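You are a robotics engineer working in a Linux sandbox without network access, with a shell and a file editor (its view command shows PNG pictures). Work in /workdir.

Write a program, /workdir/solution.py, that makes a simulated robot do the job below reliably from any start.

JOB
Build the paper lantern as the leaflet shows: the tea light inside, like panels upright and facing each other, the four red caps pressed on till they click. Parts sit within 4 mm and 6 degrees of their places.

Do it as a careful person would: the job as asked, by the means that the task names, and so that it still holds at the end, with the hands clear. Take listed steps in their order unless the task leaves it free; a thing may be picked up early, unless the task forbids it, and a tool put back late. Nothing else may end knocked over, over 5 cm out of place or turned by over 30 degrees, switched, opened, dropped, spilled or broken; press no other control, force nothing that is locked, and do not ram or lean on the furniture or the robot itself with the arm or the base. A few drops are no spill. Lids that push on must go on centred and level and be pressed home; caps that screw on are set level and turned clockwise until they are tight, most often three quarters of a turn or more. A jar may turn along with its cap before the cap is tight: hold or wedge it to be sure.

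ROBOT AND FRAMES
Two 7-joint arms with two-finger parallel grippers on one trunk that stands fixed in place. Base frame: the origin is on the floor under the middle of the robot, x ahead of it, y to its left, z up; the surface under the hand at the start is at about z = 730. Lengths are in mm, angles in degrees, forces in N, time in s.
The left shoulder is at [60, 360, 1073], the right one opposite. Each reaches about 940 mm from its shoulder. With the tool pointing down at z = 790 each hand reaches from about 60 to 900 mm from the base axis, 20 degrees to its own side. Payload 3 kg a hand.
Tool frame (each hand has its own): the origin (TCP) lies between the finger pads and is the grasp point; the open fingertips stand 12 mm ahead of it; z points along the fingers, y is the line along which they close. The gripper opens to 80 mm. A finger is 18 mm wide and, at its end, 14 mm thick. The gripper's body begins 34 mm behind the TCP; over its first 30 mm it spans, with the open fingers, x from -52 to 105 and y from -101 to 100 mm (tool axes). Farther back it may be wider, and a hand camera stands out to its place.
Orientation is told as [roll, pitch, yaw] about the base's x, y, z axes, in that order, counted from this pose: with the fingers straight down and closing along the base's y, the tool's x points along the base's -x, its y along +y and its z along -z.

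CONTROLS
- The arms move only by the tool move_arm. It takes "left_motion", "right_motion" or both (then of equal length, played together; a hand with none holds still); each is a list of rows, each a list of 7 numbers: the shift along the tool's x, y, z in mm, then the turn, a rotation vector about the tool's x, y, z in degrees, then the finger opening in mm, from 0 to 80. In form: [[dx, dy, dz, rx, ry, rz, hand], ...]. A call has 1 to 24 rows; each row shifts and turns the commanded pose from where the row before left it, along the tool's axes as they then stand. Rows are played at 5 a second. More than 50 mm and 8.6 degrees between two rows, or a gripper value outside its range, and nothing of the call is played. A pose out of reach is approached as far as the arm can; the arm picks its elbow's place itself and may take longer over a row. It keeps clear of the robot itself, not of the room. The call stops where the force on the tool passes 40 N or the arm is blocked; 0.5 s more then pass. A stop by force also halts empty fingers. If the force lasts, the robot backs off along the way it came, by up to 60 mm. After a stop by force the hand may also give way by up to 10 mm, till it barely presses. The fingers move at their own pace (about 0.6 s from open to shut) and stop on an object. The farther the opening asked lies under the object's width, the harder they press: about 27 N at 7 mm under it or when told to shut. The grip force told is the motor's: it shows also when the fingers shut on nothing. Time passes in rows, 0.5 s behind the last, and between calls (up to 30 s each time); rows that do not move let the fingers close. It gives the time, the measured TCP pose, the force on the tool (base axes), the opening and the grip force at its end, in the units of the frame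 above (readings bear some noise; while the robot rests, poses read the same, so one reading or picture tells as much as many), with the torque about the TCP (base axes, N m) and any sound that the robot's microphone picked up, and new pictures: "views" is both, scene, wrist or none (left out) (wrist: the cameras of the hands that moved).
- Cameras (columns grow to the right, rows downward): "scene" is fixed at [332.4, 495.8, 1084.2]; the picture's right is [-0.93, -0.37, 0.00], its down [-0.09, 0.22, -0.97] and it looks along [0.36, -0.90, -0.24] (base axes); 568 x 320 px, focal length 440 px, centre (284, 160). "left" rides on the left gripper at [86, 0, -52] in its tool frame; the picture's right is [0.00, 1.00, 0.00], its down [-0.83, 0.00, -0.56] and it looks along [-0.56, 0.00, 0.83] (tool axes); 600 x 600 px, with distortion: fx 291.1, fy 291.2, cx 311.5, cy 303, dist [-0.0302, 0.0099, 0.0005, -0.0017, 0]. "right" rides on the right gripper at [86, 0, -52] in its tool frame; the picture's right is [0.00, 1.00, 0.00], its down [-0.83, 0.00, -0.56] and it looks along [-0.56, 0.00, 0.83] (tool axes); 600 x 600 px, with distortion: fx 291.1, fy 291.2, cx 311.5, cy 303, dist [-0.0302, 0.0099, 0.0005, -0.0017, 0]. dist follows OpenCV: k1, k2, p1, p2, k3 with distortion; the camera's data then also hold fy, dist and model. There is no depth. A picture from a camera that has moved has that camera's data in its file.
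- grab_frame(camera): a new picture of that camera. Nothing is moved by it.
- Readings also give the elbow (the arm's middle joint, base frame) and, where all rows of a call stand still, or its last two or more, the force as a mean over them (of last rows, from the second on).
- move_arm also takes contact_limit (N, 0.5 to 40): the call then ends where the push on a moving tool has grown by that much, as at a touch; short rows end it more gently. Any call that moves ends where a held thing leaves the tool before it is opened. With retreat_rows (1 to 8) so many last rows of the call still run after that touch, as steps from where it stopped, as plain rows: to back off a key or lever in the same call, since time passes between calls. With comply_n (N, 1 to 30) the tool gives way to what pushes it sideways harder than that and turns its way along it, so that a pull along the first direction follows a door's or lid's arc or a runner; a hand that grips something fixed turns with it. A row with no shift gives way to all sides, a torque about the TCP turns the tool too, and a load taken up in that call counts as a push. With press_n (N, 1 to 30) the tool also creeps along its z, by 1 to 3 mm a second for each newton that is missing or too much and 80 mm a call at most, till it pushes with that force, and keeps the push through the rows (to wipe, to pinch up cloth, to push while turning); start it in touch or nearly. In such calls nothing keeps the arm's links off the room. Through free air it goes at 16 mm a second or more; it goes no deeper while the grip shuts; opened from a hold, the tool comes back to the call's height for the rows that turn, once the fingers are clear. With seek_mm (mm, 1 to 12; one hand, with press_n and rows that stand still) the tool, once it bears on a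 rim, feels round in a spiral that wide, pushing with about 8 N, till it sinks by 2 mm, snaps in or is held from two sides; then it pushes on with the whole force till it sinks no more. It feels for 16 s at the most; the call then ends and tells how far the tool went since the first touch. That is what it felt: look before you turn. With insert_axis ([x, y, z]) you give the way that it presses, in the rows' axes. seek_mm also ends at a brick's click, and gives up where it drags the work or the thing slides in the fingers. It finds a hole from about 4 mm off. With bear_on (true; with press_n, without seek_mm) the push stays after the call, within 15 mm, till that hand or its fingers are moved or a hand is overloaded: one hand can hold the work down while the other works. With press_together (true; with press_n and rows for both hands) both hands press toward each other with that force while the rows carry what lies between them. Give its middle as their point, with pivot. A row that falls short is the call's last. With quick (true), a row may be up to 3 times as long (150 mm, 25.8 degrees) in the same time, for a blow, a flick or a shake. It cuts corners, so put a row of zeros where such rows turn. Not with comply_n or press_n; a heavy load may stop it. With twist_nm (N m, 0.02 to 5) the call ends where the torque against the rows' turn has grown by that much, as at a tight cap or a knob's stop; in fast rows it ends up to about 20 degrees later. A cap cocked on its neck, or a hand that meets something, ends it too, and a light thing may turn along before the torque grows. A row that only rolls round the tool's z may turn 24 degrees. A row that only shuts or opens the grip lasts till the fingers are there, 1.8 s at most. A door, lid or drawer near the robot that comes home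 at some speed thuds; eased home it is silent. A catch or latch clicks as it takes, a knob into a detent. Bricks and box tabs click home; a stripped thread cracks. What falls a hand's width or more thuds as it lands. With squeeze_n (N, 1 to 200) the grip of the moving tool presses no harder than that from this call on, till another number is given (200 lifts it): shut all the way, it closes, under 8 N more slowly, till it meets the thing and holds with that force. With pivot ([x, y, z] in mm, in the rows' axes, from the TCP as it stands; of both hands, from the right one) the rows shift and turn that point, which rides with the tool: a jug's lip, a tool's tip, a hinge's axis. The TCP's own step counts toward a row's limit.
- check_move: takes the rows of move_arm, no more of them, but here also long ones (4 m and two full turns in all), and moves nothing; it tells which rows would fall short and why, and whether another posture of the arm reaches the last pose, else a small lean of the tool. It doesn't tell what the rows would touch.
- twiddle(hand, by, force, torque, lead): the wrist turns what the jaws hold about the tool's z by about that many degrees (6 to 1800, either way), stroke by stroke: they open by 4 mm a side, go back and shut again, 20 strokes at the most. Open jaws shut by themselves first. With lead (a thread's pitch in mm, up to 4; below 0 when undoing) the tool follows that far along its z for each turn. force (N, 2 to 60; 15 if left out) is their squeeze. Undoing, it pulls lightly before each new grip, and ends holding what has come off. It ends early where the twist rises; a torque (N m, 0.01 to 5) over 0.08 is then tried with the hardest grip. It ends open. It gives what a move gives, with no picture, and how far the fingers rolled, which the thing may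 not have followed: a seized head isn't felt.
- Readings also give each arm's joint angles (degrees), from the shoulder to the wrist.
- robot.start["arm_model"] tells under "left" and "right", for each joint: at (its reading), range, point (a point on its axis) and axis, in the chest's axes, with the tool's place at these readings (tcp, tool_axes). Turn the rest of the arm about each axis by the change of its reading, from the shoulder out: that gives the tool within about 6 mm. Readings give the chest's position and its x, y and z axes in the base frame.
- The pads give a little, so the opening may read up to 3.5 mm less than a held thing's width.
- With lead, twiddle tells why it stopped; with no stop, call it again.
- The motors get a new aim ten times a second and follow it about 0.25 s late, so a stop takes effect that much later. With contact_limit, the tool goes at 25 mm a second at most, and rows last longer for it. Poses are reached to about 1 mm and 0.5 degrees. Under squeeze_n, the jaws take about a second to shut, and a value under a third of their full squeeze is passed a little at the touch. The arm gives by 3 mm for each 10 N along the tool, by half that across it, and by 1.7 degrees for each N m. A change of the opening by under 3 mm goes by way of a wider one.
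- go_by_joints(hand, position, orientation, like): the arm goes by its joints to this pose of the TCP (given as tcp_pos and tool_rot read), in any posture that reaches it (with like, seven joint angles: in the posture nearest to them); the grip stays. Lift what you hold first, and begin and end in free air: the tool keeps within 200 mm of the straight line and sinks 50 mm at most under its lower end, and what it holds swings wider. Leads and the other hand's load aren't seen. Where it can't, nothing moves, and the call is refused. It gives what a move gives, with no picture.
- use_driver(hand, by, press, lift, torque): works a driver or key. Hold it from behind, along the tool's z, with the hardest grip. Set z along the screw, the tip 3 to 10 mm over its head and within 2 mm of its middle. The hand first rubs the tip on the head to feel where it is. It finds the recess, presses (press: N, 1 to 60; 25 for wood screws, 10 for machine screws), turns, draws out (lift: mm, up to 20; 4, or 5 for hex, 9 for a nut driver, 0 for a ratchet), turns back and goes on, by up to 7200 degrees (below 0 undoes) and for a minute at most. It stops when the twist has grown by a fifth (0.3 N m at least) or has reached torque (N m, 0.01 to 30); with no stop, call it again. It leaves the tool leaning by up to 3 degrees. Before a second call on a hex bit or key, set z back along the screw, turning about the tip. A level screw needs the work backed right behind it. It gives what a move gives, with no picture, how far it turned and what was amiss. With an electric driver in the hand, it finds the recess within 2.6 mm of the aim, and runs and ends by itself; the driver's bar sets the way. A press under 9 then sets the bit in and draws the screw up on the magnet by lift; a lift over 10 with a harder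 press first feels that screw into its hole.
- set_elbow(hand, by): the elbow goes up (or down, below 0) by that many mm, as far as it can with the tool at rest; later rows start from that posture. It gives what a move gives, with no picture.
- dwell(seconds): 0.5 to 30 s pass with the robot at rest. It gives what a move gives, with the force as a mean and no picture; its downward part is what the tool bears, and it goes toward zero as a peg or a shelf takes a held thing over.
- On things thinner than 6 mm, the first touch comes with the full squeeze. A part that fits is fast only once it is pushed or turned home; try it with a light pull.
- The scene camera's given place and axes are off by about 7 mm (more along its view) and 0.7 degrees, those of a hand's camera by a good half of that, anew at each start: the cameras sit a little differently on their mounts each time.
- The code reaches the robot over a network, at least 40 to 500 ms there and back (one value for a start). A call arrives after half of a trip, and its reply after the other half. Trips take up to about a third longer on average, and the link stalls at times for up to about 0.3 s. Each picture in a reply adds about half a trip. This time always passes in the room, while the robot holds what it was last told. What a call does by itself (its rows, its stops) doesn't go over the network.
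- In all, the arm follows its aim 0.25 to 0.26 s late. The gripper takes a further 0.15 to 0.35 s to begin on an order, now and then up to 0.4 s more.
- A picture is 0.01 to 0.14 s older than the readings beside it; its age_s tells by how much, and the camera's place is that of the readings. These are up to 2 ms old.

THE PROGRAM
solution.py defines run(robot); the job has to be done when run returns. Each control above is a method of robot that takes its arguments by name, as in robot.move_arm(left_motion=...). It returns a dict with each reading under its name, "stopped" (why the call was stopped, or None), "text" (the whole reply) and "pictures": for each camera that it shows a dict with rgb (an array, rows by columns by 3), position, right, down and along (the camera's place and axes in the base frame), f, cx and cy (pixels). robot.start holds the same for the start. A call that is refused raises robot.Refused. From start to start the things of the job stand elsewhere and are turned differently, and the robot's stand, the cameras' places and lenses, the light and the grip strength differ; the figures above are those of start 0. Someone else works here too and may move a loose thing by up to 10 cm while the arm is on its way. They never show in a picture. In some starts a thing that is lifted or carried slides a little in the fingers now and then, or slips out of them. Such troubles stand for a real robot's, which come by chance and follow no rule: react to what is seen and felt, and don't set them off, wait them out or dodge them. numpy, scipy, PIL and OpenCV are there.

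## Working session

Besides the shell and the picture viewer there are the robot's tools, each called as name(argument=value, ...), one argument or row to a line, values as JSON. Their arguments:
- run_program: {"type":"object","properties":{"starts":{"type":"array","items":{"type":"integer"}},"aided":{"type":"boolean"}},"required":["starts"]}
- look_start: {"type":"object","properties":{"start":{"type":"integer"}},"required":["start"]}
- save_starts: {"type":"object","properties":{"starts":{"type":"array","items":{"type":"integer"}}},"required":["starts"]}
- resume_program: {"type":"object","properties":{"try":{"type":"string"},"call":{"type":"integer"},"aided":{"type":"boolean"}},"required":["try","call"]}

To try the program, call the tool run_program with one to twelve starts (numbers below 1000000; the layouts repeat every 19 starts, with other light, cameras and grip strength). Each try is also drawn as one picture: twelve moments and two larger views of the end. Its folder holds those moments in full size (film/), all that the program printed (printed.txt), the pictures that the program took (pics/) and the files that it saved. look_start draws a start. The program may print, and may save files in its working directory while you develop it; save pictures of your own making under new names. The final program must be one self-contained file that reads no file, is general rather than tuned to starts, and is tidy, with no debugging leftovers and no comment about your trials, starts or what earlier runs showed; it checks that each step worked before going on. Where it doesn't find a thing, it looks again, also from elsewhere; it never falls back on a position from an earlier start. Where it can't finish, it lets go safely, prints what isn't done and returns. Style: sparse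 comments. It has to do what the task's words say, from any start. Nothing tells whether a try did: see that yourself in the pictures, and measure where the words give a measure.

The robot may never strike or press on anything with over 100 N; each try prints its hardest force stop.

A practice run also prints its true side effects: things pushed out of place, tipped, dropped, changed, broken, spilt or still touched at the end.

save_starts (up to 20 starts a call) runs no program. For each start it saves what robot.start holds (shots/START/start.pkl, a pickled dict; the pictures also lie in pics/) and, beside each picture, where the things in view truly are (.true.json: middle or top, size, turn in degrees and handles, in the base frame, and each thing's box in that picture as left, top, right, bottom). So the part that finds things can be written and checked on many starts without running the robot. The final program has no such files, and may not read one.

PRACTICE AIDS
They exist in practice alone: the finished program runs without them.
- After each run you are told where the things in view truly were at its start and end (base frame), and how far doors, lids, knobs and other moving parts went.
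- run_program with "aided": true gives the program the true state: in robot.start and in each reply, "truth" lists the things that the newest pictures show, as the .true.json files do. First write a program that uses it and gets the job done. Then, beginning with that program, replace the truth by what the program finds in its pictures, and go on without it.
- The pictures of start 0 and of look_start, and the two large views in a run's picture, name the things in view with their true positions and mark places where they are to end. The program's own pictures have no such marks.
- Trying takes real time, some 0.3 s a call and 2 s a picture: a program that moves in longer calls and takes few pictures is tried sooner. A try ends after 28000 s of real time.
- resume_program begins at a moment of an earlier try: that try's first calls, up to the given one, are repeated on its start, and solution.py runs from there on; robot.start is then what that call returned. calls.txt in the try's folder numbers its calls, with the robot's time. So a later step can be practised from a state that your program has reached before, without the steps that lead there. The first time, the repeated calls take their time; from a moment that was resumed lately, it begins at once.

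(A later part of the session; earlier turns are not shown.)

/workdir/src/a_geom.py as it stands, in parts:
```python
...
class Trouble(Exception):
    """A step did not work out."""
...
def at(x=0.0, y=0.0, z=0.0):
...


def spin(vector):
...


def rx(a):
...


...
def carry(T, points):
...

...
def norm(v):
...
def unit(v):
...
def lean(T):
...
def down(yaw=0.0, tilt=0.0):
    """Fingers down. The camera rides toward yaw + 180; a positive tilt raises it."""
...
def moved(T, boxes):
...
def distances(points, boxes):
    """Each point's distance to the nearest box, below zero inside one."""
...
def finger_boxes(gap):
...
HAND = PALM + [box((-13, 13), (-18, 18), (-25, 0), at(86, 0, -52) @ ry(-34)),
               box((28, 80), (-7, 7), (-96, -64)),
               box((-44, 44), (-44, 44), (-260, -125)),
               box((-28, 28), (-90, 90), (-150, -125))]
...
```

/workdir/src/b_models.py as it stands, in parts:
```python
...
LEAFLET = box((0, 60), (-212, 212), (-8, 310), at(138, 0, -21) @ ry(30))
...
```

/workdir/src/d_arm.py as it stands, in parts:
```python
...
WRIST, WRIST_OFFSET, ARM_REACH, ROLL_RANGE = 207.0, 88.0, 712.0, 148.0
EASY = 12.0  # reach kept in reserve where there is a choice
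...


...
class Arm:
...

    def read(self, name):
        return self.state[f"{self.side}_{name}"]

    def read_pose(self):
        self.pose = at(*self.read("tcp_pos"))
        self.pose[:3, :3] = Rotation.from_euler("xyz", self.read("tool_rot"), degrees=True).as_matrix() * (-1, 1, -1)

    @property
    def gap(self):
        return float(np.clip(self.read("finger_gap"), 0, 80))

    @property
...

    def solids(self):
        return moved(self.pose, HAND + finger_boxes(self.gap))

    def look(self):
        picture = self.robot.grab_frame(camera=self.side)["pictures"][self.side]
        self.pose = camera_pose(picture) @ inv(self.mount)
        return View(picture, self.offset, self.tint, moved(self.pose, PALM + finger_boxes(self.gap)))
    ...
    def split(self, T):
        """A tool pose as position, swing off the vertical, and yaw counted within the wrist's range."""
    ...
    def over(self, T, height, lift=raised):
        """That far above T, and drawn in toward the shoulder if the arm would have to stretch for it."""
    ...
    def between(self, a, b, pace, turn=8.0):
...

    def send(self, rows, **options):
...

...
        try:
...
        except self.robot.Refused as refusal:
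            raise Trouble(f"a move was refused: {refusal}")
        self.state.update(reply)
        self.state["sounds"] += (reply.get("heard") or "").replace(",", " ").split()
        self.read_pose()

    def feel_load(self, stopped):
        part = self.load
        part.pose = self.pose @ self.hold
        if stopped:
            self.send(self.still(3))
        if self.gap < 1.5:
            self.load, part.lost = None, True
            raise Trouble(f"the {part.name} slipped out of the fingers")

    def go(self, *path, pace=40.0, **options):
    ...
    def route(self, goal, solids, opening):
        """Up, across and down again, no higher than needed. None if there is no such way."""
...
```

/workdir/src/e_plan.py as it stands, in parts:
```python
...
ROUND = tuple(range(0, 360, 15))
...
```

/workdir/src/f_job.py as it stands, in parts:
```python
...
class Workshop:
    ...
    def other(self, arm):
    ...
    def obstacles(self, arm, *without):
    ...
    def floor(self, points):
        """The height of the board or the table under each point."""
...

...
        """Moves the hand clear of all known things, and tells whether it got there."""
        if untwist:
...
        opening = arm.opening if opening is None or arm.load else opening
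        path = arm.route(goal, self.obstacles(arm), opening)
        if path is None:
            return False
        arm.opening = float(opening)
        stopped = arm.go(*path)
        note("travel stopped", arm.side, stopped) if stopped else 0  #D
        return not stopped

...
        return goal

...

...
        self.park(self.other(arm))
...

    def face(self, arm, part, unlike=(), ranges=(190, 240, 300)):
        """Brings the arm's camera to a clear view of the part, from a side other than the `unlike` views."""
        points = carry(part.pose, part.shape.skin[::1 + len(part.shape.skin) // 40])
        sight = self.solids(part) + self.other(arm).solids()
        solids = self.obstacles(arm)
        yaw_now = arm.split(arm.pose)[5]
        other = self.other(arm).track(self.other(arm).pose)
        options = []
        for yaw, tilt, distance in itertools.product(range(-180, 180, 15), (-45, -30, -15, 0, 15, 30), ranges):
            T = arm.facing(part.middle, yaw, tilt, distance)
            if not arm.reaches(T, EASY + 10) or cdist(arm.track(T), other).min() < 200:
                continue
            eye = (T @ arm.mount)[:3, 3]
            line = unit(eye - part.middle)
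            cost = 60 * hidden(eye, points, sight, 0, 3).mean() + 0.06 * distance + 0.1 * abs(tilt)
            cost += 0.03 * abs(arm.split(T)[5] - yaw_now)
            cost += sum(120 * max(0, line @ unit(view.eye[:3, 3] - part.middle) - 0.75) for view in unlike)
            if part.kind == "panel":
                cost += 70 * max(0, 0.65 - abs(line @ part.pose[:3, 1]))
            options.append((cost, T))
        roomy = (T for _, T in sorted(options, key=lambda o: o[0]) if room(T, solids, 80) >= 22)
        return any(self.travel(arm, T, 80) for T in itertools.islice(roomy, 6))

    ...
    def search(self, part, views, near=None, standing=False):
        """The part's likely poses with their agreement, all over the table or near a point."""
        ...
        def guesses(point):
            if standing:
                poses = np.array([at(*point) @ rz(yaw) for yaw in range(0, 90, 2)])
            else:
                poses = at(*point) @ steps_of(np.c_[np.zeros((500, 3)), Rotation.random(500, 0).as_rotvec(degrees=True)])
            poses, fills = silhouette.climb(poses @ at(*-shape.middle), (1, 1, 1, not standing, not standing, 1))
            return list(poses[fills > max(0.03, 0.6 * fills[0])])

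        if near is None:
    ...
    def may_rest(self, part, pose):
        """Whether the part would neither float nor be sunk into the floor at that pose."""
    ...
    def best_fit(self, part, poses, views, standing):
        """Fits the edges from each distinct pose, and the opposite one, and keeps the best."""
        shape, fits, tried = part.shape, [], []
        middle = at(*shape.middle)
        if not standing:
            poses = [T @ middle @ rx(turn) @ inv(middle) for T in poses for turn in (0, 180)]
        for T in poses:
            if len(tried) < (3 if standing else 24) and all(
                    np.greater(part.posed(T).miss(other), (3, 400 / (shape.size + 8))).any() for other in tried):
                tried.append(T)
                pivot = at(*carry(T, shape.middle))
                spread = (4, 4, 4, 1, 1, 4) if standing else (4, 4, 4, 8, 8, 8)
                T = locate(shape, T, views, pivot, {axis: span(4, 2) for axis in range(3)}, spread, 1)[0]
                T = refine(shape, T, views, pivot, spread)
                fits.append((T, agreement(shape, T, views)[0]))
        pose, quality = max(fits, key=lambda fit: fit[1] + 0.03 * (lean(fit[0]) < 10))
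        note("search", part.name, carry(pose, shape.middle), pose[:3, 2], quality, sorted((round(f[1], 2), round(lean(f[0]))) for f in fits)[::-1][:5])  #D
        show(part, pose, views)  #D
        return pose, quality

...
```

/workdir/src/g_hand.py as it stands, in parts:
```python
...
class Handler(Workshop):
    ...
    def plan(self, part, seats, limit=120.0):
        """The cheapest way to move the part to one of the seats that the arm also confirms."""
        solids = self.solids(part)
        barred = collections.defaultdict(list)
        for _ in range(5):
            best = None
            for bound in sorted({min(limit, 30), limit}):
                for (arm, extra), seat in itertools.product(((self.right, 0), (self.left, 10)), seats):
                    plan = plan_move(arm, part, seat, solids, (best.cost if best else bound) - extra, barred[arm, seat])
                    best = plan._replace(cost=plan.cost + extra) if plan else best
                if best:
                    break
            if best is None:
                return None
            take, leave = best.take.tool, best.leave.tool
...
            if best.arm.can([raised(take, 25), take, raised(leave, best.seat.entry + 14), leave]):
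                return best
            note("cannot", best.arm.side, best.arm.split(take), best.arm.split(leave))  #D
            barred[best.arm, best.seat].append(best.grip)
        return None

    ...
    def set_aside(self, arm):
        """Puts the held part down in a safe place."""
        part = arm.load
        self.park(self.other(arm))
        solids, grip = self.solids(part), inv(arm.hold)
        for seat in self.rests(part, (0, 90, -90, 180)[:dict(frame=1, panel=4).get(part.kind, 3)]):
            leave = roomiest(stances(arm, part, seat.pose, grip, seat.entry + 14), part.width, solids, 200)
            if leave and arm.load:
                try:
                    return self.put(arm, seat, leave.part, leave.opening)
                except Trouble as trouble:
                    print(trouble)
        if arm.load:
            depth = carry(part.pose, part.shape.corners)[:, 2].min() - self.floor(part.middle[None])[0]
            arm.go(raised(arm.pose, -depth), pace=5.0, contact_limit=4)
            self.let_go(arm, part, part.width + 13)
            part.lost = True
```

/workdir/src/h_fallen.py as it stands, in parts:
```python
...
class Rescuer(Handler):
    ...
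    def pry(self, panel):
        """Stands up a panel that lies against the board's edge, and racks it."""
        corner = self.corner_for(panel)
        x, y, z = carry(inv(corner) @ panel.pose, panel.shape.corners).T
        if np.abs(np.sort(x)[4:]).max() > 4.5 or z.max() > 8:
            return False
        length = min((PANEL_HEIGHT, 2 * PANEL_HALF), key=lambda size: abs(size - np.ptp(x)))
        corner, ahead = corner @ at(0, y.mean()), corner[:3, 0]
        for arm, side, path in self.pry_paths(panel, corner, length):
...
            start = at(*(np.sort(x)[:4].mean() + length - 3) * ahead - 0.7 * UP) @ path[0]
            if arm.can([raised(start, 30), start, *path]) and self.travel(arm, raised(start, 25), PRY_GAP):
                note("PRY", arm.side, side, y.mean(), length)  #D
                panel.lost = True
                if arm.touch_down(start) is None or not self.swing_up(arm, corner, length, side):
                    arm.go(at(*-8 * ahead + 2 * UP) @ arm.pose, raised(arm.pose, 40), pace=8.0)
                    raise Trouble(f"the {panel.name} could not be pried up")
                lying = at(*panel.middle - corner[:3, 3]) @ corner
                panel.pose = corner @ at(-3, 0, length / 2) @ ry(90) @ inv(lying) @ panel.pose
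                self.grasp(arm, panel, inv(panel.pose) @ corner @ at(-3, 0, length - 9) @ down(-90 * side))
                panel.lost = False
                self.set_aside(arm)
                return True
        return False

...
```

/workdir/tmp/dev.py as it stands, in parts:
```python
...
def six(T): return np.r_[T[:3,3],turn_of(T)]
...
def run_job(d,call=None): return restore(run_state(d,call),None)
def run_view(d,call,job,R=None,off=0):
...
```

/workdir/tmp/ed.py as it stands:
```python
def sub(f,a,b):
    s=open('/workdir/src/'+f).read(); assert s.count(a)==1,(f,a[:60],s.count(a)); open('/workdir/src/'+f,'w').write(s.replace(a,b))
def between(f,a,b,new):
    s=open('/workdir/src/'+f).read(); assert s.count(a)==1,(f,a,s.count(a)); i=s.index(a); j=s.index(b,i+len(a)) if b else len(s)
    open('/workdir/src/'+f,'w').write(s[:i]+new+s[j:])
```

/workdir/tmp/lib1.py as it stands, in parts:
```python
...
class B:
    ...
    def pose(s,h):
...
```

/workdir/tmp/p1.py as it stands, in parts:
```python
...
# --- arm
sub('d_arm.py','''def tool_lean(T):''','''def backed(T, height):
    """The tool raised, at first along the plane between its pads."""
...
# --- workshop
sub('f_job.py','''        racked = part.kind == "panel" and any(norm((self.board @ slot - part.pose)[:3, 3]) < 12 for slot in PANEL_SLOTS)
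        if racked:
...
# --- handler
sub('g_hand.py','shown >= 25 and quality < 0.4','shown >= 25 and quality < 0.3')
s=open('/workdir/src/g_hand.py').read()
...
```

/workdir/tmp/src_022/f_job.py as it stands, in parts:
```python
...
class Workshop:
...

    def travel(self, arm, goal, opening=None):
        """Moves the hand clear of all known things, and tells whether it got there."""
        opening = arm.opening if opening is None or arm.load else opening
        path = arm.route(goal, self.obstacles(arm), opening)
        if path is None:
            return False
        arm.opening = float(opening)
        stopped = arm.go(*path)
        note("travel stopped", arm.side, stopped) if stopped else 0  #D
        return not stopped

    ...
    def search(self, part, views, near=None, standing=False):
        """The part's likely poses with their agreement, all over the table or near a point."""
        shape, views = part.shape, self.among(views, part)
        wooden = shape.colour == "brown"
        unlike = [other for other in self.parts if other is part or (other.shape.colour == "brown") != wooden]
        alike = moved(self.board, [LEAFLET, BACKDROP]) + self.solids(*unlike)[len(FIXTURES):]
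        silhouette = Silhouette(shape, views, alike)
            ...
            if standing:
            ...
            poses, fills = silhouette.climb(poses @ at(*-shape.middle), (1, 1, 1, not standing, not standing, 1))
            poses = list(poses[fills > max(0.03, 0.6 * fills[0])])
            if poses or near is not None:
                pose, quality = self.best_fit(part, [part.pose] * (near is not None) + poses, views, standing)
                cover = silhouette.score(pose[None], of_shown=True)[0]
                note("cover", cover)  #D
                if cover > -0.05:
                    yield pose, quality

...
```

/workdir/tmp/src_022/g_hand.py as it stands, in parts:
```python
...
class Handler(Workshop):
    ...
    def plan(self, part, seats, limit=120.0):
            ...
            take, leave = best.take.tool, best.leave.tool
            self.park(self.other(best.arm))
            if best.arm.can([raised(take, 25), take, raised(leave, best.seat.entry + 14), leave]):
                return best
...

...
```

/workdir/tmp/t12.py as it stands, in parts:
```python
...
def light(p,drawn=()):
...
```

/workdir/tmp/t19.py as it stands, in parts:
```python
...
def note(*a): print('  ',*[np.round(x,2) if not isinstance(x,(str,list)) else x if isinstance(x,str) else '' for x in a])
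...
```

```bash
cd /workdir && python3 - <<'E'
import sys; sys.path.insert(0,'tmp')
from ed import *
sub('d_arm.py','''EASY = 12.0  # reach kept in reserve where there is a choice
''','''EASY = 12.0  # reach kept in reserve where there is a choice
NATURAL_POSTURE = [0, 0, 0, 125, 0, 55, 0]
''')
sub('d_arm.py','''    def solids(self):
        return moved(self.pose, HAND + finger_boxes(self.gap))
''','''    @property
    def twisted(self):
        """Whether the shoulder or the wrist has swung round, so that a joint's end is near."""
        joints = self.read("joint angles")
        return abs(joints[2]) > 80 or abs(joints[4]) > 110

    def solids(self):
        return moved(self.pose, HAND + finger_boxes(self.gap))
''')
between('d_arm.py','''    def send(self, rows, **options):''','''    def feel_load''','''    def send(self, rows, **options):
        self.command(self.robot.move_arm, **{self.side + "_motion": rows}, **options)

    def command(self, control, **arguments):
        try:
            reply = control(**arguments)
        except self.robot.Refused as refusal:
            raise Trouble(f"a move was refused: {refusal}")
        self.state.update(reply)
        self.state["sounds"] += (reply.get("heard") or "").replace(",", " ").split()
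        self.read_pose()

''')
between('f_job.py','''    def travel(self, arm, goal, opening=None):''','''    def face(''','''    def travel(self, arm, goal, opening=None, untwist=True):
        """Moves the hand clear of all known things, and tells whether it got there."""
        if untwist:
            self.untwist(arm)
        opening = arm.opening if opening is None or arm.load else opening
        path = arm.route(goal, self.obstacles(arm), opening)
        if path is None:
            return False
        arm.opening = float(opening)
        stopped = arm.go(*path)
        note("travel stopped", arm.side, stopped) if stopped else 0  #D
        return not stopped

    def park(self, arm, ahead=350):
        goal = at(*arm.shoulder + (ahead, 70 * arm.sign, 0)) @ down()
        if norm(arm.pose[:3, 3] - goal[:3, 3]) > 30 and not self.travel(arm, goal, untwist=False):
            arm.go(arm.over(arm.pose, max(0, goal[2, 3] - 40 - arm.pose[2, 3])), goal, contact_limit=10)
        return goal

    def untwist(self, arm):
        """Takes a wound-up arm back to its natural posture, high over the table."""
        if arm.twisted and not arm.load:
            note("untwist", arm.side, arm.read("joint angles"))  #D
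            place = self.park(arm, 500)[:3, 3]
            if arm.pose[2, 3] > place[2] - 80:
                arm.command(arm.robot.set_elbow, hand=arm.side, by=200)
                arm.command(arm.robot.go_by_joints, hand=arm.side, position=place.tolist(), orientation=[0, 0, 0],
                            like=NATURAL_POSTURE)

    def ready(self, arm):
        self.park(self.other(arm))
        self.untwist(arm)

''')
sub('g_hand.py','''            self.park(self.other(best.arm))
''','''            self.ready(best.arm)
''')
sub('h_fallen.py','''            self.park(self.other(arm))
            start =''','''            self.ready(arm)
            start =''')
sub('h_fallen.py','''                self.park(self.other(arm))
                above =''','''                self.ready(arm)
                above =''')
E
for s in 29 38; do echo == $s; grep -n -e "tea light" runs/029_start$s/log.txt | cut -c1-200 | head -40; done
```

```text
== 29
23:45 62s search tea light (495.4 -13.1 742.3) (-0.0 -0.0 1.0) 0.55 [[0.55 0] [0.53 1] [0.53 0]]
33:45 62s [[base (0.0 0.0 0.0 0.0 0.0 0.0)] [post (-108.2 145.1 -5.8 -0.1 -0.1 -0.1)] [post (-56.1 145.2 -5.7 -0.2 -0.1 0.4)] [post (-3.8 145.3 -5.7 0.0 -0.2 -0.5)] [post (48.2 145.4 -5.6 0.1 -0.2 0.0
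34:46 62s PICK tea light right 0.11 (495.4 -13.1 753.3 0.2 -0.2 39.6) 51 (705.2 -179.9 785.7 0.0 -0.0 15.0)
35:49 80s refit tea light (-9.1 3.8 0.0 -0.1 -0.1 -0.1) 0.27
36:49 80s TROUBLE the tea light is not where it was
37:58 93s search tea light (461.6 25.3 735.4) (0.5 -0.8 -0.4) 0.35 [[0.35 113] [0.35 85] [0.32 68] [0.28 93] [0.10 178]]
39:73 113s search tea light (455.9 29.8 737.2) (-0.3 0.4 -0.8) 0.63 [[0.63 148] [0.63 148] [0.62 19] [0.58 123] [0.57 145]]
41:73 113s search tea light (456.5 29.6 735.9) (-0.2 0.3 -0.9) 0.64 [[0.64 159] [0.60 23] [0.58 153] [0.58 145] [0.58 126]]
43:73 113s search tea light (456.7 27.4 753.6) (0.1 -0.1 -1.0) 0.58 [[0.58 172] [0.58 120] [0.54 170] [0.52 57] [0.52 19]]
45:82 137s search tea light (456.8 27.2 738.8) (0.1 -0.1 -1.0) 0.62 [[0.62 170] [0.58 11] [0.53 157] [0.53 143] [0.51 148]]
47:98 163s search tea light (455.7 29.2 736.9) (-0.3 0.3 -0.9) 0.66 [[0.66 152] [0.63 24] [0.58 143] [0.57 146] [0.57 133]]
49:98 163s search tea light (455.8 29.6 737.3) (-0.3 0.4 -0.8) 0.63 [[0.63 148] [0.61 28] [0.57 126] [0.56 146] [0.56 145]]
51:98 163s search tea light (456.8 28.5 748.5) (0.2 -0.4 -0.9) 0.55 [[0.55 155] [0.50 30] [0.49 28] [0.48 153] [0.39 123]]
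53:107 196s search tea light (459.6 26.9 740.6) (0.5 0.1 0.9) 0.44 [[0.44 28] [0.43 156] [0.40 156] [0.40 154] [0.39 148]]
55:107 196s TROUBLE the tea light was not found
60:123 213s search tea light (455.6 28.7 738.1) (-0.4 0.3 -0.9) 0.65 [[0.65 152] [0.64 152] [0.62 140] [0.61 135] [0.60 135]]
62:123 213s search tea light (457.4 27.7 744.5) (0.0 -0.2 1.0) 0.59 [[0.59 9] [0.56 172] [0.48 99] [0.48 35] [0.46 55]]
64:123 213s search tea light (270.6 -402.4 882.9) (0.2 -0.6 -0.8) 0.39 [[0.39 141] [0.38 140] [0.33 111] [0.29 109] [0.27 178]]
66:123 213s search tea light (299.7 5.9 875.3) (-0.9 0.3 0.2) 0.44 [[0.44 76] [0.43 92] [0.39 40] [0.36 140] [0.35 156]]
72:136 238s search tea light (457.4 26.8 740.0) (0.0 -0.0 1.0) 0.77 [[0.77 0] [0.77 0] [0.77 0] [0.75 179] [0.75 179]]
74:137 238s PICK tea light right 0.16 (457.4 26.7 751.0 0.2 0.1 47.4) 51 (705.2 -179.9 785.7 0.0 -0.0 15.0)
75:140 246s refit tea light (0.4 0.3 -0.1 0.2 -0.2 0.1) 0.82
76:142 247s refit tea light (0.3 0.4 -0.1 -0.1 0.2 -0.3) 0.86
79:154 263s hold tea light (-1.3 -0.5 0.1 0.3 0.1 0.0) 0.84 0.84 34.80
82:164 275s refit tea light (-0.9 0.0 0.9 0.2 -0.5 0.0) 0.96
83:164 275s LEFT tea light (-0.8 0.2 0.9 0.1 -0.6 0.0) True
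== 38
24:42 56s search tea light (578.3 -303.0 749.6) (0.0 0.0 1.0) 0.78 [[0.78 0]]
34:42 56s [[base (0.0 0.0 0.0 0.0 0.0 0.0)] [post (-108.2 145.0 -5.3 -0.1 0.0 0.5)] [post (-56.1 145.2 -5.5 0.0 -0.0 -0.0)] [post (-4.0 145.3 -5.6 0.1 0.0 -0.3)] [post (48.2 145.4 -5.7 0.1 -0.1 -0.1)]
35:43 56s PICK tea light right 0.33 (578.4 -302.9 760.6 -0.2 0.3 4.7) 51 (754.0 -279.7 785.9 0.0 -0.0 0.0)
36:46 81s refit tea light (0.9 0.2 -0.2 0.1 -0.4 -0.2) 0.96
37:48 82s refit tea light (-0.1 0.2 -0.1 0.0 0.2 -0.1) 0.94
39:56 91s DROP tea light 3 11
40:57 96s TROUBLE the tea light slipped out of the fingers
41:66 108s search tea light (749.4 -279.6 787.8) (0.0 0.0 1.0) 0.37 [[0.37 178] [0.37 2]]
43:81 126s search tea light (576.4 -304.2 751.1) (-0.4 -0.4 -0.8) 0.60 [[0.60 157] [0.60 146] [0.59 143] [0.58 153] [0.57 142]]
45:81 126s search tea light (349.6 -496.9 888.1) (-0.8 -0.2 -0.6) 0.27 [[0.27 126] [0.22 113] [0.22 55] [0.20 129] [0.19 154]]
47:81 126s search tea light (322.3 -502.8 878.7) (-0.9 -0.2 -0.3) 0.32 [[0.32 109] [0.28 110] [0.28 110] [0.24 71] [0.22 71]]
49:81 126s search tea light (344.6 -490.2 895.4) (0.3 -0.6 -0.8) 0.30 [[0.30 140] [0.25 146] [0.24 101] [0.24 84] [0.23 165]]
51:94 152s search tea light (576.5 -303.8 748.7) (0.1 0.2 -1.0) 0.73 [[0.73 168] [0.64 159] [0.64 16] [0.61 139] [0.60 158]]
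53:94 152s search tea light (576.7 -303.8 748.5) (-0.1 -0.0 -1.0) 0.75 [[0.75 171] [0.67 161] [0.62 128] [0.61 14] [0.59 138]]
55:94 152s search tea light (338.6 -683.6 857.5) (-0.1 -1.0 -0.3) 0.30 [[0.30 153] [0.30 152] [0.30 147] [0.30 107] [0.29 147]]
57:94 152s search tea light (337.0 -682.5 856.3) (0.3 -0.5 -0.8) 0.30 [[0.30 152] [0.30 152] [0.30 147] [0.30 147] [0.30 113]]
59:94 152s TROUBLE the tea light was not found
60:109 194s search tea light (576.5 -303.6 748.4) (-0.0 0.0 -1.0) 0.82 [[0.82 178] [0.65 13] [0.62 157] [0.59 153] [0.59 21]]
62:109 194s search tea light (333.4 -530.5 851.5) (-0.9 -0.3 -0.4) 0.37 [[0.37 113] [0.33 72] [0.31 142] [0.26 155] [0.26 119]]
64:109 194s search tea light (350.2 -498.7 888.4) (-0.8 -0.1 -0.6) 0.29 [[0.29 127] [0.25 141] [0.22 142] [0.22 40] [0.22 39]]
66:109 194s search tea light (343.9 -471.4 904.7) (0.2 -0.6 -0.8) 0.35 [[0.35 144] [0.32 155] [0.32 78] [0.29 36] [0.28 99]]
68:121 220s search tea light (576.5 -303.5 748.7) (0.0 0.1 -1.0) 0.80 [[0.80 176] [0.77 171] [0.72 169] [0.67 13] [0.65 14]]
70:121 220s search tea light (576.5 -303.7 748.3) (0.0 0.0 -1.0) 0.82 [[0.82 180] [0.73 8] [0.61 156] [0.60 129] [0.58 21]]
72:121 220s search tea light (337.9 -679.6 860.7) (-0.9 -0.2 -0.3) 0.30 [[0.30 109] [0.29 147] [0.29 112] [0.27 106] [0.26 153]]
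74:121 220s TROUBLE the tea light was not found
75:136 259s search tea light (575.8 -304.6 749.9) (-0.4 -0.4 -0.9) 0.61 [[0.61 148] [0.60 149] [0.58 142] [0.56 138] [0.56 33]]
77:136 259s search tea light (339.2 -522.1 864.2) (-0.9 -0.3 -0.3) 0.36 [[0.36 107] [0.35 84] [0.32 75] [0.30 156] [0.29 106]]
79:136 259s search tea light (344.8 -506.2 877.9) (-0.9 -0.3 -0.4) 0.33 [[0.33 112] [0.32 155] [0.32 73] [0.28 103] [0.27 141]]
81:148 283s search tea light (576.8 -304.2 750.4) (0.0 -0.2 1.0) 0.67 [[0.67 14] [0.62 18] [0.60 130] [0.57 150] [0.57 141]]
83:148 283s search tea light (576.8 -303.6 748.5) (0.0 -0.1 -1.0) 0.78 [[0.78 174] [0.70 11] [0.62 13] [0.59 138] [0.57 145]]
85:157 310s search tea light (576.8 -303.4 749.9) (0.0 -0.0 1.0) 0.84 [[0.84 0] [0.83 179] [0.52 19] [0.50 140] [0.48 156]]
87:158 310s PICK tea light right 0.34 (576.8 -303.5 760.9 0.4 0.2 5.1) 51 (754.0 -279.7 785.9 0.0 -0.0 0.0)
88:162 327s refit tea light (0.4 -0.3 -0.3 -0.1 -0.4 -0.2) 0.96
89:164 328s refit tea light (0.4 0.1 -0.1 0.0 0.1 -0.4) 0.92
92:174 340s hold tea light (-0.4 0.3 0.4 -0.2 0.3 -0.0) 0.88 0.88 34.60
95:186 353s refit tea light (-0.4 -0.1 0.9 -0.0 -0.4 0.0) 0.97
96:186 353s LEFT tea light (-0.4 -0.1 0.9 -0.0 -0.4 0.0) True
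```

```bash
cd /workdir && python3 - <<'E'
import sys; sys.path.insert(0,'tmp')
from ed import *
sub('f_job.py','''            return list(poses[fills > max(0.03, 0.6 * fills[0])])
''','''            poses = list(poses[fills > max(0.03, 0.6 * fills[0])])
            if poses and part.turns == ROUND:
                middle = carry(poses[0], shape.middle)
                poses.insert(0, at(*middle[:2], self.floor(middle[None])[0]))
            return poses
''')
sub('f_job.py','''key=lambda fit: fit[1] + 0.03 * (lean(fit[0]) < 10))''','''key=lambda fit: fit[1] + 0.03 * (lean(fit[0]) < 10) + self.may_rest(part, fit[0]))''')
E
cat > tmp/t20.py <<'E'
exec(open('/workdir/tmp/dev.py').read())
def note(*a): print('   ',*[np.round(x,2) if not isinstance(x,(str,list)) else x for x in a])
for d,groups in (('runs/029_start29',[(50,58,1),(59,73,0),(74,82,1),(99,107,1)]),('runs/029_start38',[(67,81,0),(82,94,0),(122,136,0)])):
    R=load_replies(d); job=run_job(d,50)
    for a,b,near in groups:
        views=[run_view(d,i,job,R) for i in range(a,b+1) if R[i][0]=='grab_frame']
        print(d,a,b,len(views))
        job.light.pose=at(456,28,735)@rx(150) if near else None
        if a==50: job.light.pose=at(495,-13,730)
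        for pose,q in job.search(job.light,views,job.light.middle if near else None): print('  ->',six(pose),q)
E
python3 tmp/t20.py 2>&1 | cut -c1-170 | grep -v cover
```

```text
runs/029_start29 50 58 3
    search tea light [458.18  29.09 737.6 ] [ 0.   -0.01  1.  ] 0.48 [(np.float64(0.48), 1), (np.float64(0.47), 178), (np.float64(0.33), 131), (np.float64(0.26), 42), (np
  -> [458.16  29.21 727.6    0.66   0.15  -2.65] 0.47801124682404655
runs/029_start29 59 73 5
    search tea light [457.49  27.25 740.  ] [ 0.02 -0.05  1.  ] 0.72 [(np.float64(0.72), 3), (np.float64(0.7), 176), (np.float64(0.63), 148), (np.float64(0.63), 148), (np
  -> [457.3   27.75 730.02   2.89   1.08   1.68] 0.7199552220985946
    search tea light [457.49  27.27 739.95] [ 0.02 -0.05  1.  ] 0.72 [(np.float64(0.72), 3), (np.float64(0.69), 178), (np.float64(0.64), 159), (np.float64(0.6), 23), (np.
  -> [457.29  27.78 729.96   2.94   1.13   1.32] 0.7198753800079913
    search tea light [457.54  27.27 739.94] [ 0.02 -0.05  1.  ] 0.72 [(np.float64(0.73), 175), (np.float64(0.72), 3), (np.float64(0.58), 172), (np.float64(0.58), 120), (n
  -> [457.35  27.75 729.95   2.81   0.97   3.34] 0.7173689765511657
runs/029_start29 74 82 3
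    search tea light [457.33  26.75 740.19] [-0.   -0.01  1.  ] 0.78 [(np.float64(0.78), 0), (np.float64(0.74), 180), (np.float64(0.59), 162), (np.float64(0.58), 141), (n
  -> [457.35  26.8  730.19   0.28  -0.13   6.5 ] 0.7758207105962894
runs/029_start29 99 107 3
    search tea light [457.31  26.65 740.37] [-0.01  0.    1.  ] 0.78 [(np.float64(0.78), 0), (np.float64(0.77), 178), (np.float64(0.7), 174), (np.float64(0.69), 174), (np
  -> [457.38  26.64 730.37  -0.09  -0.4    4.03] 0.7764413817147612
runs/029_start38 67 81 5
    search tea light [ 576.75 -303.77  750.34] [0.03 0.   1.  ] 0.77 [(np.float64(0.77), 2), (np.float64(0.76), 179), (np.float64(0.6), 157), (np.float64(0.6), 146), (np.
  -> [ 576.47 -303.8   740.35   -0.09    1.58    2.29] 0.7686269641981198
    search tea light [ 327.57 -497.66  741.42] [-0.01  0.01  1.  ] 0.08 [(np.float64(0.22), 113), (np.float64(0.2), 129), (np.float64(0.19), 154), (np.float64(0.19), 128)
    search tea light [ 313.76 -503.3   743.38] [-0.01 -0.04  1.  ] 0.19 [(np.float64(0.32), 109), (np.float64(0.28), 110), (np.float64(0.28), 110), (np.float64(0.24), 71)
    search tea light [ 340.6  -475.72  739.93] [0. 0. 1.] 0.0 [(np.float64(0.3), 140), (np.float64(0.25), 146), (np.float64(0.24), 101), (np.float64(0.24), 84), (np.float
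runs/029_start38 82 94 4
    search tea light [ 576.88 -303.73  750.01] [0.01 0.01 1.  ] 0.82 [(np.float64(0.82), 1), (np.float64(0.8), 179), (np.float64(0.66), 15), (np.float64(0.62), 157), (np.
  -> [ 576.82 -303.81  740.01   -0.49    0.34    3.45] 0.8203542337639095
    search tea light [ 326.94 -708.38  739.58] [-0.01  0.01  1.  ] 0.07 [(np.float64(0.3), 153), (np.float64(0.3), 152), (np.float64(0.3), 147), (np.float64(0.3), 107), (
    search tea light [ 327.64 -691.95  742.  ] [-0.    0.01  1.  ] 0.08 [(np.float64(0.3), 152), (np.float64(0.3), 147), (np.float64(0.3), 147), (np.float64(0.3), 113), (
    search tea light [ 348.45 -673.29  739.93] [0. 0. 1.] 0.0 [(np.float64(0.34), 152), (np.float64(0.33), 147), (np.float64(0.32), 153), (np.float64(0.32), 116), (np.flo
    search tea light [ 310.63 -607.26  744.46] [-0.06  0.05  1.  ] 0.23 [(np.float64(0.43), 120), (np.float64(0.39), 152), (np.float64(0.39), 70), (np.float64(0.38), 138)
runs/029_start38 122 136 5
    search tea light [ 576.73 -303.73  749.59] [ 0.01 -0.    1.  ] 0.84 [(np.float64(0.84), 0), (np.float64(0.83), 178), (np.float64(0.61), 148), (np.float64(0.6), 149), 
  -> [ 576.66 -303.73  739.59   -0.      0.41   -1.93] 0.8387325864575842
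    search tea light [ 328.75 -532.49  743.8 ] [-0.    0.02  1.  ] 0.08 [(np.float64(0.35), 84), (np.float64(0.3), 156), (np.float64(0.29), 106), (np.float64(0.29), 102),
    search tea light [ 328.03 -510.54  741.67] [-0.01  0.01  1.  ] 0.07 [(np.float64(0.33), 112), (np.float64(0.32), 155), (np.float64(0.32), 73), (np.float64(0.28), 103)
```

```bash
cd /workdir && for d in 029_start28 029_start34 028_start37; do echo == $d; grep -n -B9 -A8 "not where it was put" runs/$d/log.txt | cut -c1-170 | head -42; done
```

```text
== 029_start28
315-680 1007s hold wave panel (-0.4 -0.2 0.3 0.6 0.1 0.9) 0.75 0.75 3.70
316-688 1017s aligned (14.3 0.7 -0.2 0.1 -0.1 -0.0) [0.50 0.60 0.20]
317-689 1020s sunk (13.2 0.0 -0.5 0.1 -0.1 -0.0) [-0.60 0.20 3.30]
318-690 1033s   reply: the left tool went since the first touch: [-5.0, -4.5, -17.4] | stopped in row 10 (left hand): it sank and bears again, or is held from two sides; 
319-691 1034s sought (-4.8 -3.8 -1.9 0.5 4.6 -1.5) [-0.80 0.50 0.00]
320-692 1037s sunk (-5.0 -3.8 -1.9 0.5 4.7 -1.5) [-0.80 -0.20 5.00]
321-697 1045s refit wave panel (5.7 0.2 0.1 1.6 0.0 -0.2) 0.44
322-700 1049s refit wave panel (5.8 0.2 0.2 1.5 0.0 -0.2) 0.40
323-700 1049s LEFT wave panel (0.0 0.0 0.0 0.0 0.0 0.0) False
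324:700 1049s TROUBLE the wave panel is not where it was put
325-711 1071s search wave panel (577.5 87.3 793.9) (0.0 -1.0 -0.2) 0.81 [[0.81 100] [0.81 100] [0.81 80] [0.81 80] [0.61 100]]
326-711 1071s cover 0.74
327-711 1071s top 0.41 0.71
328-715 1082s PICK wave panel left 53.95 (577.3 133.1 801.9 -60.1 -1.8 -92.3) 17 (580.5 85.2 840.0 20.0 0.0 -90.0)
329-718 1087s refit wave panel (0.2 -0.2 0.0 -0.0 -0.0 0.3) 0.85
330-732 1108s gripped 3.60 [-0.90 -0.80 0.80]
331-736 1114s   check: right hand would fall short: row 2, 3 (row 2: the arm would meet the other arm; short by 155.0 mm and 20.0 degrees; another posture of the arm reac
332-737 1114s   check: right hand would fall short: row 3, 4 (row 3: the arm would meet the other arm; short by 152.0 mm and 19.0 degrees; another posture of the arm reac
== 029_start34
183-453 809s hold blossom panel (-0.2 -0.0 0.4 -0.1 -0.0 0.1) 0.88 0.88 3.50
184-461 818s aligned (-16.2 0.3 -0.4 -0.1 -0.0 0.6) [-0.90 -1.10 19.00]
185-462 820s sunk (-16.1 -0.1 -0.7 -0.2 -0.1 0.4) [-0.30 -1.90 6.20]
186-463 838s   reply: the left tool went since the first touch: [1.0, 1.5, -16.0] | stopped in row 10 (left hand): it sank and bears again, or is held from two sides; the
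187-464 840s sought (1.0 0.3 3.0 -0.3 -7.9 -0.3) [-0.20 -0.40 0.20]
188-465 842s sunk (1.1 0.7 3.0 -0.3 -8.0 -0.3) [-0.30 0.60 4.80]
189-470 851s refit blossom panel (0.9 -0.0 0.0 6.1 -0.0 -0.1) 0.31
190-473 855s refit blossom panel (1.1 0.1 0.0 3.9 0.1 -0.3) 0.23
191-473 855s LEFT blossom panel (0.0 0.0 0.0 0.0 0.0 0.0) False
192:473 855s TROUBLE the blossom panel is not where it was put
193-484 878s search blossom panel (579.3 81.2 793.8) (-0.0 1.0 -0.2) 0.77 [[0.77 100] [0.77 100] [0.77 100] [0.77 80] [0.77 80]]
194-484 878s cover 0.38
195-484 878s top 0.02 0.92
196-485 878s PICK blossom panel right 53.01 (579.4 35.4 802.1 49.8 0.4 89.9) 17 (578.6 84.7 839.5 -30.0 -0.0 90.1)
197-488 886s refit blossom panel (-0.3 -0.0 -0.0 0.1 -0.0 0.2) 0.81
198-500 906s gripped 3.40 [0.20 0.10 -0.30]
199-504 913s   check: left hand would fall short: row 1, 2 (row 1: the arm would meet the other arm; short by 159.0 mm and 25.0 degrees; no clear posture reaches the last
200-505 913s   check: left hand would fall short: row 2, 3 (row 2: the arm would meet the other arm; short by 131.0 mm and 21.0 degrees; no clear posture reaches the last
== 028_start37
162-451 734s refit wave panel (0.2 -0.2 -0.6 0.7 0.0 -0.1) 0.83
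163-459 747s gripped 3.60 [-0.80 0.40 -0.30]
164-468 762s base seen 0.09 4
165-468 762s hold wave panel (0.7 0.1 -0.3 -0.2 0.1 -0.1) 0.80 0.80 3.60
166-470 765s aligned (0.1 -0.2 15.4 -0.0 -0.3 -0.2) [0.10 0.30 0.20]
167-471 768s sunk (0.1 0.4 -0.4 -0.0 -0.2 -0.2) [-0.70 -0.20 5.90]
168-476 776s refit wave panel (-2.4 0.4 -0.3 2.3 -0.1 -1.1) 0.60
169-479 780s refit wave panel (-2.2 0.1 -0.1 4.7 0.0 -0.1) 0.52
170-479 780s LEFT wave panel (0.0 0.0 0.0 0.0 0.0 0.0) False
171:479 780s TROUBLE the wave panel is not where it was put
172-491 805s search wave panel (632.9 85.0 793.8) (0.1 0.0 1.0) 0.72 [[0.72 177] [0.72 3] [0.71 176] [0.70 177] [0.70 177]]
173-491 805s cover 0.60
174-491 805s top 0.68 0.35
175-492 805s PICK wave panel right 2.99 (635.7 85.1 840.2 -0.1 3.5 89.6) 17 (755.6 -126.9 866.2 -0.0 -0.0 -0.3)
176-495 810s refit wave panel (0.1 0.2 -0.3 -0.3 -0.0 0.9) 0.69
177-508 827s gripped 3.80 [-0.50 0.00 -0.30]
178-517 844s base seen 0.86 34
179-517 844s hold wave panel (0.4 -0.0 0.2 0.1 -0.4 0.1) 0.79 0.79 3.80
```

```bash
cd /workdir && grep -v "check:" runs/029_start33/log.txt | sed -n '/slipped/,$p' | cut -c1-190 | head -60; ls runs/029_start33/film
```

```text
84 118s TROUBLE the post slipped out of the fingers
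93 127s search post (743.6 -173.3 749.6) (-0.0 1.0 0.3) 0.28 [[0.28 74] [0.27 139] [0.25 39] [0.24 148] [0.23 122]]
93 127s cover 0.00
109 150s search post (684.5 -108.7 777.0) (-1.0 -0.0 0.0) 0.34 [[0.34 91] [0.34 89] [0.31 91] [0.30 91] [0.30 90]]
109 150s cover 0.09
109 150s search post (689.4 -95.8 748.2) (-1.0 -0.0 0.0) 0.75 [[0.75 90] [0.75 90] [0.75 90] [0.75 90] [0.75 90]]
109 150s cover 0.59
109 150s search post (647.7 37.8 823.5) (0.1 -0.1 1.0) 0.52 [[0.53 173] [0.53 11] [0.52 173] [0.52 170] [0.52 7]]
109 150s cover 0.09
109 150s search post (593.8 84.6 781.3) (0.1 -0.7 0.7) 0.51 [[0.51 46] [0.43 169] [0.40 135] [0.38 8]]
109 150s cover -0.01
109 150s search post (612.2 24.6 863.8) (-0.2 -0.0 -1.0) 0.47 [[0.47 166] [0.46 161] [0.45 15] [0.45 13] [0.43 19]]
109 150s cover 0.02
109 150s search post (692.0 -98.2 797.1) (-0.5 -0.1 0.9) 0.32 [[0.32 151] [0.32 142] [0.32 30] [0.32 26] [0.31 155]]
109 150s cover 0.17
119 181s search post (689.2 -95.8 748.5) (-1.0 -0.0 0.0) 0.72 [[0.72 90] [0.72 90] [0.72 90] [0.72 90] [0.72 90]]
119 181s cover 0.55
122 192s SHOVE post right 0.00 2 0 (614.3 -95.8 766.5 15.0 -0.0 90.0) False
124 196s pushed 0 (0.9 2.3 0.3 0.3 0.1 -0.1)
137 222s search post (706.1 -95.9 748.5) (-1.0 0.0 0.0) 0.69 [[0.69 90] [0.69 90] [0.69 90] [0.69 90] [0.69 90]]
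137 222s cover 0.43
140 234s SHOVE post right 0.00 2 0 (631.2 -95.9 766.5 15.0 -0.0 90.0) False
142 237s pushed 0 (0.5 0.1 -0.3 0.1 -0.2 0.2)
154 259s search post (725.5 -95.9 748.9) (-1.0 0.0 0.0) 0.67 [[0.67 89] [0.67 89] [0.67 89] [0.65 89] [0.61 90]]
154 259s cover 0.50
158 274s SHOVE post right 0.00 2 0 (650.6 -95.9 766.5 15.0 -0.0 90.0) False
160 278s pushed 0 (0.4 -1.2 -0.4 0.2 -0.1 0.2)
172 301s search post (745.8 -96.3 748.6) (-1.0 0.0 0.0) 0.71 [[0.71 90] [0.71 90] [0.61 90] [0.58 90] [0.53 91]]
172 301s cover 0.52
176 314s SHOVE post right 165.00 2 0 (829.8 -118.8 759.5 -3.9 -14.5 -15.0) False
177 316s   reply: the right forearm leant on something, up to 10 N
178 318s   reply: the right forearm leant on something, up to 23 N
178 318s pushed 0 (-2.0 0.8 0.3 -0.2 -0.0 0.3)
179 319s   reply: the right forearm leant on something, up to 14 N
180 322s   reply: the right forearm leant on something, up to 5 N
191 341s search post (727.5 -94.8 748.4) (-1.0 -0.0 -0.0) 0.69 [[0.69 90] [0.69 90] [0.69 90] [0.68 90] [0.67 90]]
191 341s cover 0.66
194 352s SHOVE post right 180.00 2 0 (815.9 -94.8 759.5 -0.0 -15.0 -0.0) False
195 355s   reply: the right forearm leant on something, up to 10 N
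196 357s   reply: the right forearm leant on something, up to 17 N
196 357s pushed 0 (-1.6 -1.6 0.1 -0.0 -0.1 0.2)
197 358s   reply: the right forearm leant on something, up to 14 N
198 360s   reply: the right forearm leant on something, up to 12 N
208 379s search post (708.8 -93.8 748.9) (-1.0 0.0 0.0) 0.70 [[0.70 90] [0.70 90] [0.70 90] [0.66 90] [0.61 86]]
208 379s cover 0.37
209 379s PICK post right 1.19 (700.0 -33.8 855.0 0.2 -0.1 -0.4) 33 (755.8 -230.8 860.6 -0.0 -0.0 -0.0)
213 400s refit post (-0.3 -0.0 -0.1 -0.2 0.1 0.0) 0.82
215 402s refit post (0.3 -0.0 -0.1 -0.1 0.2 0.2) 0.90
226 413s gripped 19.80 [0.40 0.10 0.20]
230 418s base seen 0.89 134
230 418s hold post (-1.8 -0.4 -0.3 -0.1 0.3 0.1) 0.82 0.82 19.80
233 421s aligned (0.2 -0.3 22.9 0.0 0.1 0.1) [-0.40 0.60 -0.20]
234 424s sunk (0.1 0.0 3.4 0.0 -0.0 0.1) [0.90 -0.20 -1.80]
235 426s sunk (0.1 0.0 -0.3 0.2 -0.0 0.1) [-0.30 1.10 3.30]
238 430s refit post (-0.0 -0.0 -0.4 -0.1 0.2 0.1) 0.87
238 430s LEFT post (-0.2 -0.1 -0.4 -0.1 0.2 0.1) True
239 430s PICK post right 1.29 (648.1 -33.6 855.1 0.1 0.0 -1.0) 33 (651.8 -230.8 860.6 -0.0 -0.0 -0.0)
242 446s refit post (-0.8 0.2 -0.1 -0.1 -0.0 0.7) 0.81
244 447s refit post (0.4 -0.2 -0.2 -0.2 0.0 -0.2) 0.78
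249 454s gripped 19.50 [0.70 0.10 0.80]
00_0s.png
01_26s.png
02_54s.png
03_96s.png
04_120s.png
05_167s.png
06_218s.png
07_274s.png
08_348s.png
09_468s.png
10_616s.png
11_746s.png
```

View /workdir/runs/029_start33/film.png

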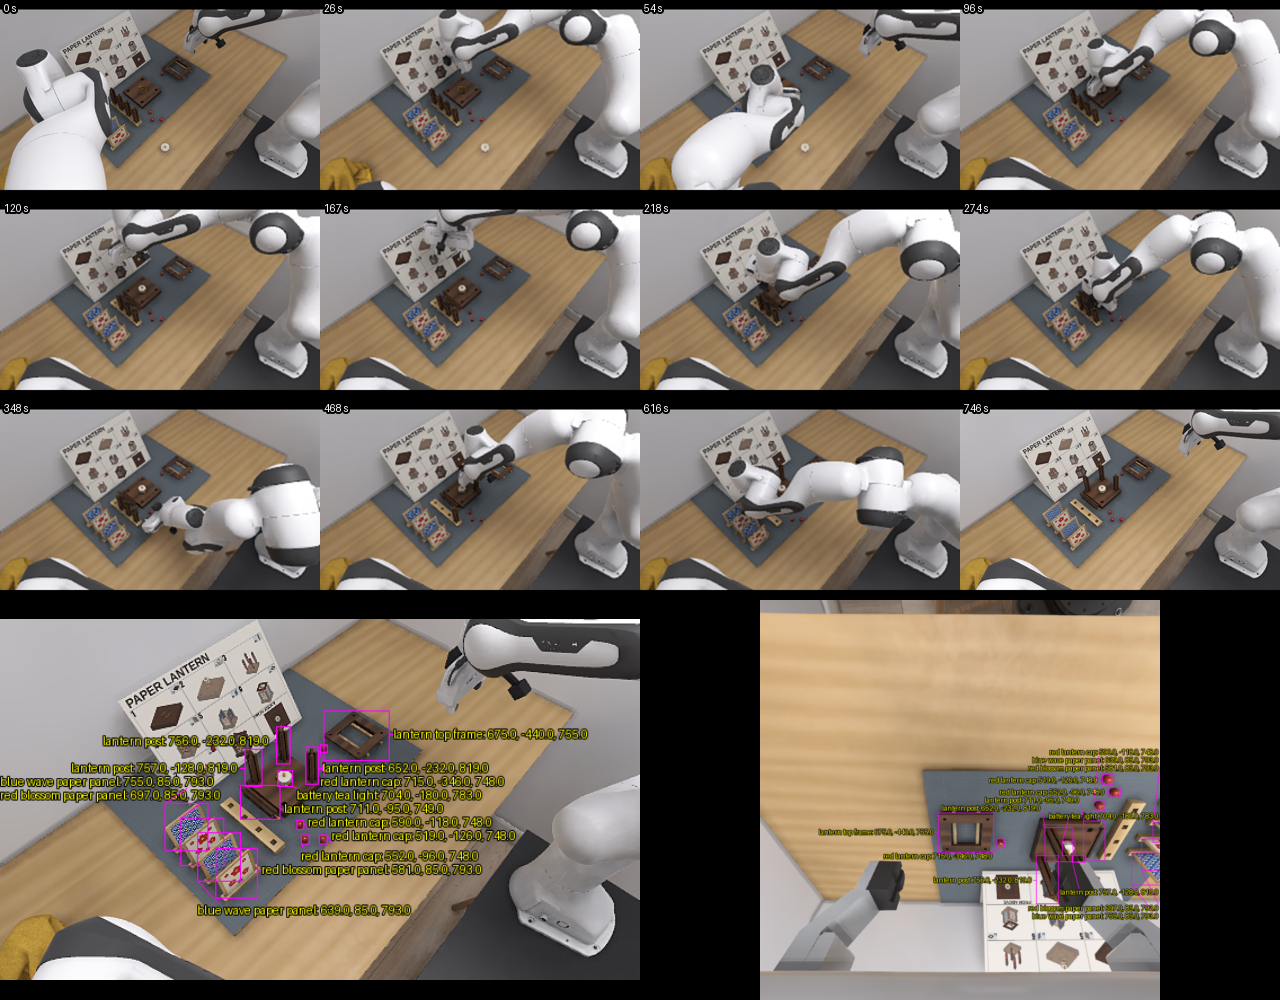

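```bash
cd /workdir && grep -c "leant" runs/*/log.txt | grep -v ":0"; grep -h "leant" runs/*/log.txt | sed 's/.*reply: //' | sed 's/, up to.*//' | sort | uniq -c; cat >> tmp/dev.py <<'E'
def fk(R,side,joints):
    m=R[0][2]['arm_model'][side]; c=np.array(R[0][2]['chest position']); T=np.eye(4); P=[];A=[]
    for a0,a,p,ax in zip(m['at'],joints,m['point'],m['axis']):
        p=np.array(p)+c; P.append(carry(T,p)); A.append(T[:3,:3]@ax)
        s=1 if side=='right' else 1
        T=T@at(*p)@spin(unit(ax)*(a-a0)*s)@at(*-p)
    return np.array(P),np.array(A),carry(T,np.array(m['tcp'])+c)
E
cat > tmp/t21.py <<'E'
exec(open('/workdir/tmp/dev.py').read())
for d in sorted(glob.glob('runs/*')):
    if not os.path.exists(d+'/log.txt') or 'leant' not in open(d+'/log.txt').read(): continue
    R=load_replies(d)
    if 'arm_model' not in R[0][2]: print(d,'resumed'); continue
    for i,(n,kw,r) in enumerate(R):
        if 'leant' in r.get('text',''):
            side='right' if 'right forearm' in r['text'] else 'left'
            job=run_job(d,i); P,A,tcp=fk(R,side,r[side+'_joint angles'])
            line=np.linspace(P[4],P[3],20)
            near=sorted((float(distances(line,p.solids()).min().round()),int(distances(line,p.solids()).argmin()),p.name,p.pose[:3,3].round()) for p in job.parts if p.pose is not None)[:2]
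            print(d[5:],i,r['text'].split('leant')[1][:28].strip(),r[side+'_joint angles'],'tcp',tcp.round(),'wrist',P[4].round(),'elbow',P[3].round(),'ax6',A[5].round(2),near,'leaflet',distances(np.linspace(P[6],P[4],5),moved(job.board,[LEAFLET])).round())
E
python3 tmp/t21.py | cut -c1-420
```

```text
runs/029_start33/log.txt:8
runs/029_start36/log.txt:3
     11 the right forearm leant on something
029_start33 177 on something, up to 10 N
ch [32.5, 71.1, -23.1, 58.7, 18.1, 41.1, 29.4] tcp [ 833. -116.  763.] wrist [ 697. -125.  943.] elbow [ 350. -213. 1103.] ax6 [-0.23  0.96 -0.13] [(105.0, 0, 'post', array([700., -33., 759.])), (115.0, 0, 'post', array([648., -34., 759.]))] leaflet [ 88. 122. 156. 191. 225.]
029_start33 178 on something, up to 23 N
ch [36.7, 66.4, -24.6, 69.4, 21.1, 36.6, 27.9] tcp [ 806. -112.  761.] wrist [ 671. -119.  940.] elbow [ 337. -197. 1131.] ax6 [-0.2   0.97 -0.12] [(100.0, 0, 'post', array([648., -34., 759.])), (102.0, 0, 'post', array([700., -33., 759.]))] leaflet [109. 144. 178. 212. 246.]
029_start33 179 on something, up to 14 N
ch [36.2, 67.2, -24.6, 67.8, 20.8, 37.6, 27.9] tcp [ 809. -113.  760.] wrist [ 675. -119.  940.] elbow [ 339. -198. 1126.] ax6 [-0.21  0.97 -0.12] [(101.0, 0, 'post', array([700., -33., 759.])), (102.0, 0, 'post', array([648., -34., 759.]))] leaflet [106. 140. 174. 208. 243.]Traceback (most recent call last):
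  File "/workdir/tmp/t21.py", line 11, in <module>
    near=sorted((float(distances(line,p.solids()).min().round()),int(distances(line,p.solids()).argmin()),p.name,p.pose[:3,3].round()) for p in job.parts if p.pose is not None)[:2]
         ~~~~~~^^^^^^^^^^^^^^^^^^^^^^^^^^^^^^^^^^^^^^^^^^^^^^^^^^^^^^^^^^^^^^^^^^^^^^^^^^^^^^^^^^^^^^^^^^^^^^^^^^^^^^^^^^^^^^^^^^^^^^^^^^^^^^^^^^^^^^^^^^^^^^^^^^^^^^^^^^^^^^^^^
ValueError: The truth value of an array with more than one element is ambiguous. Use a.any() or a.all()
```

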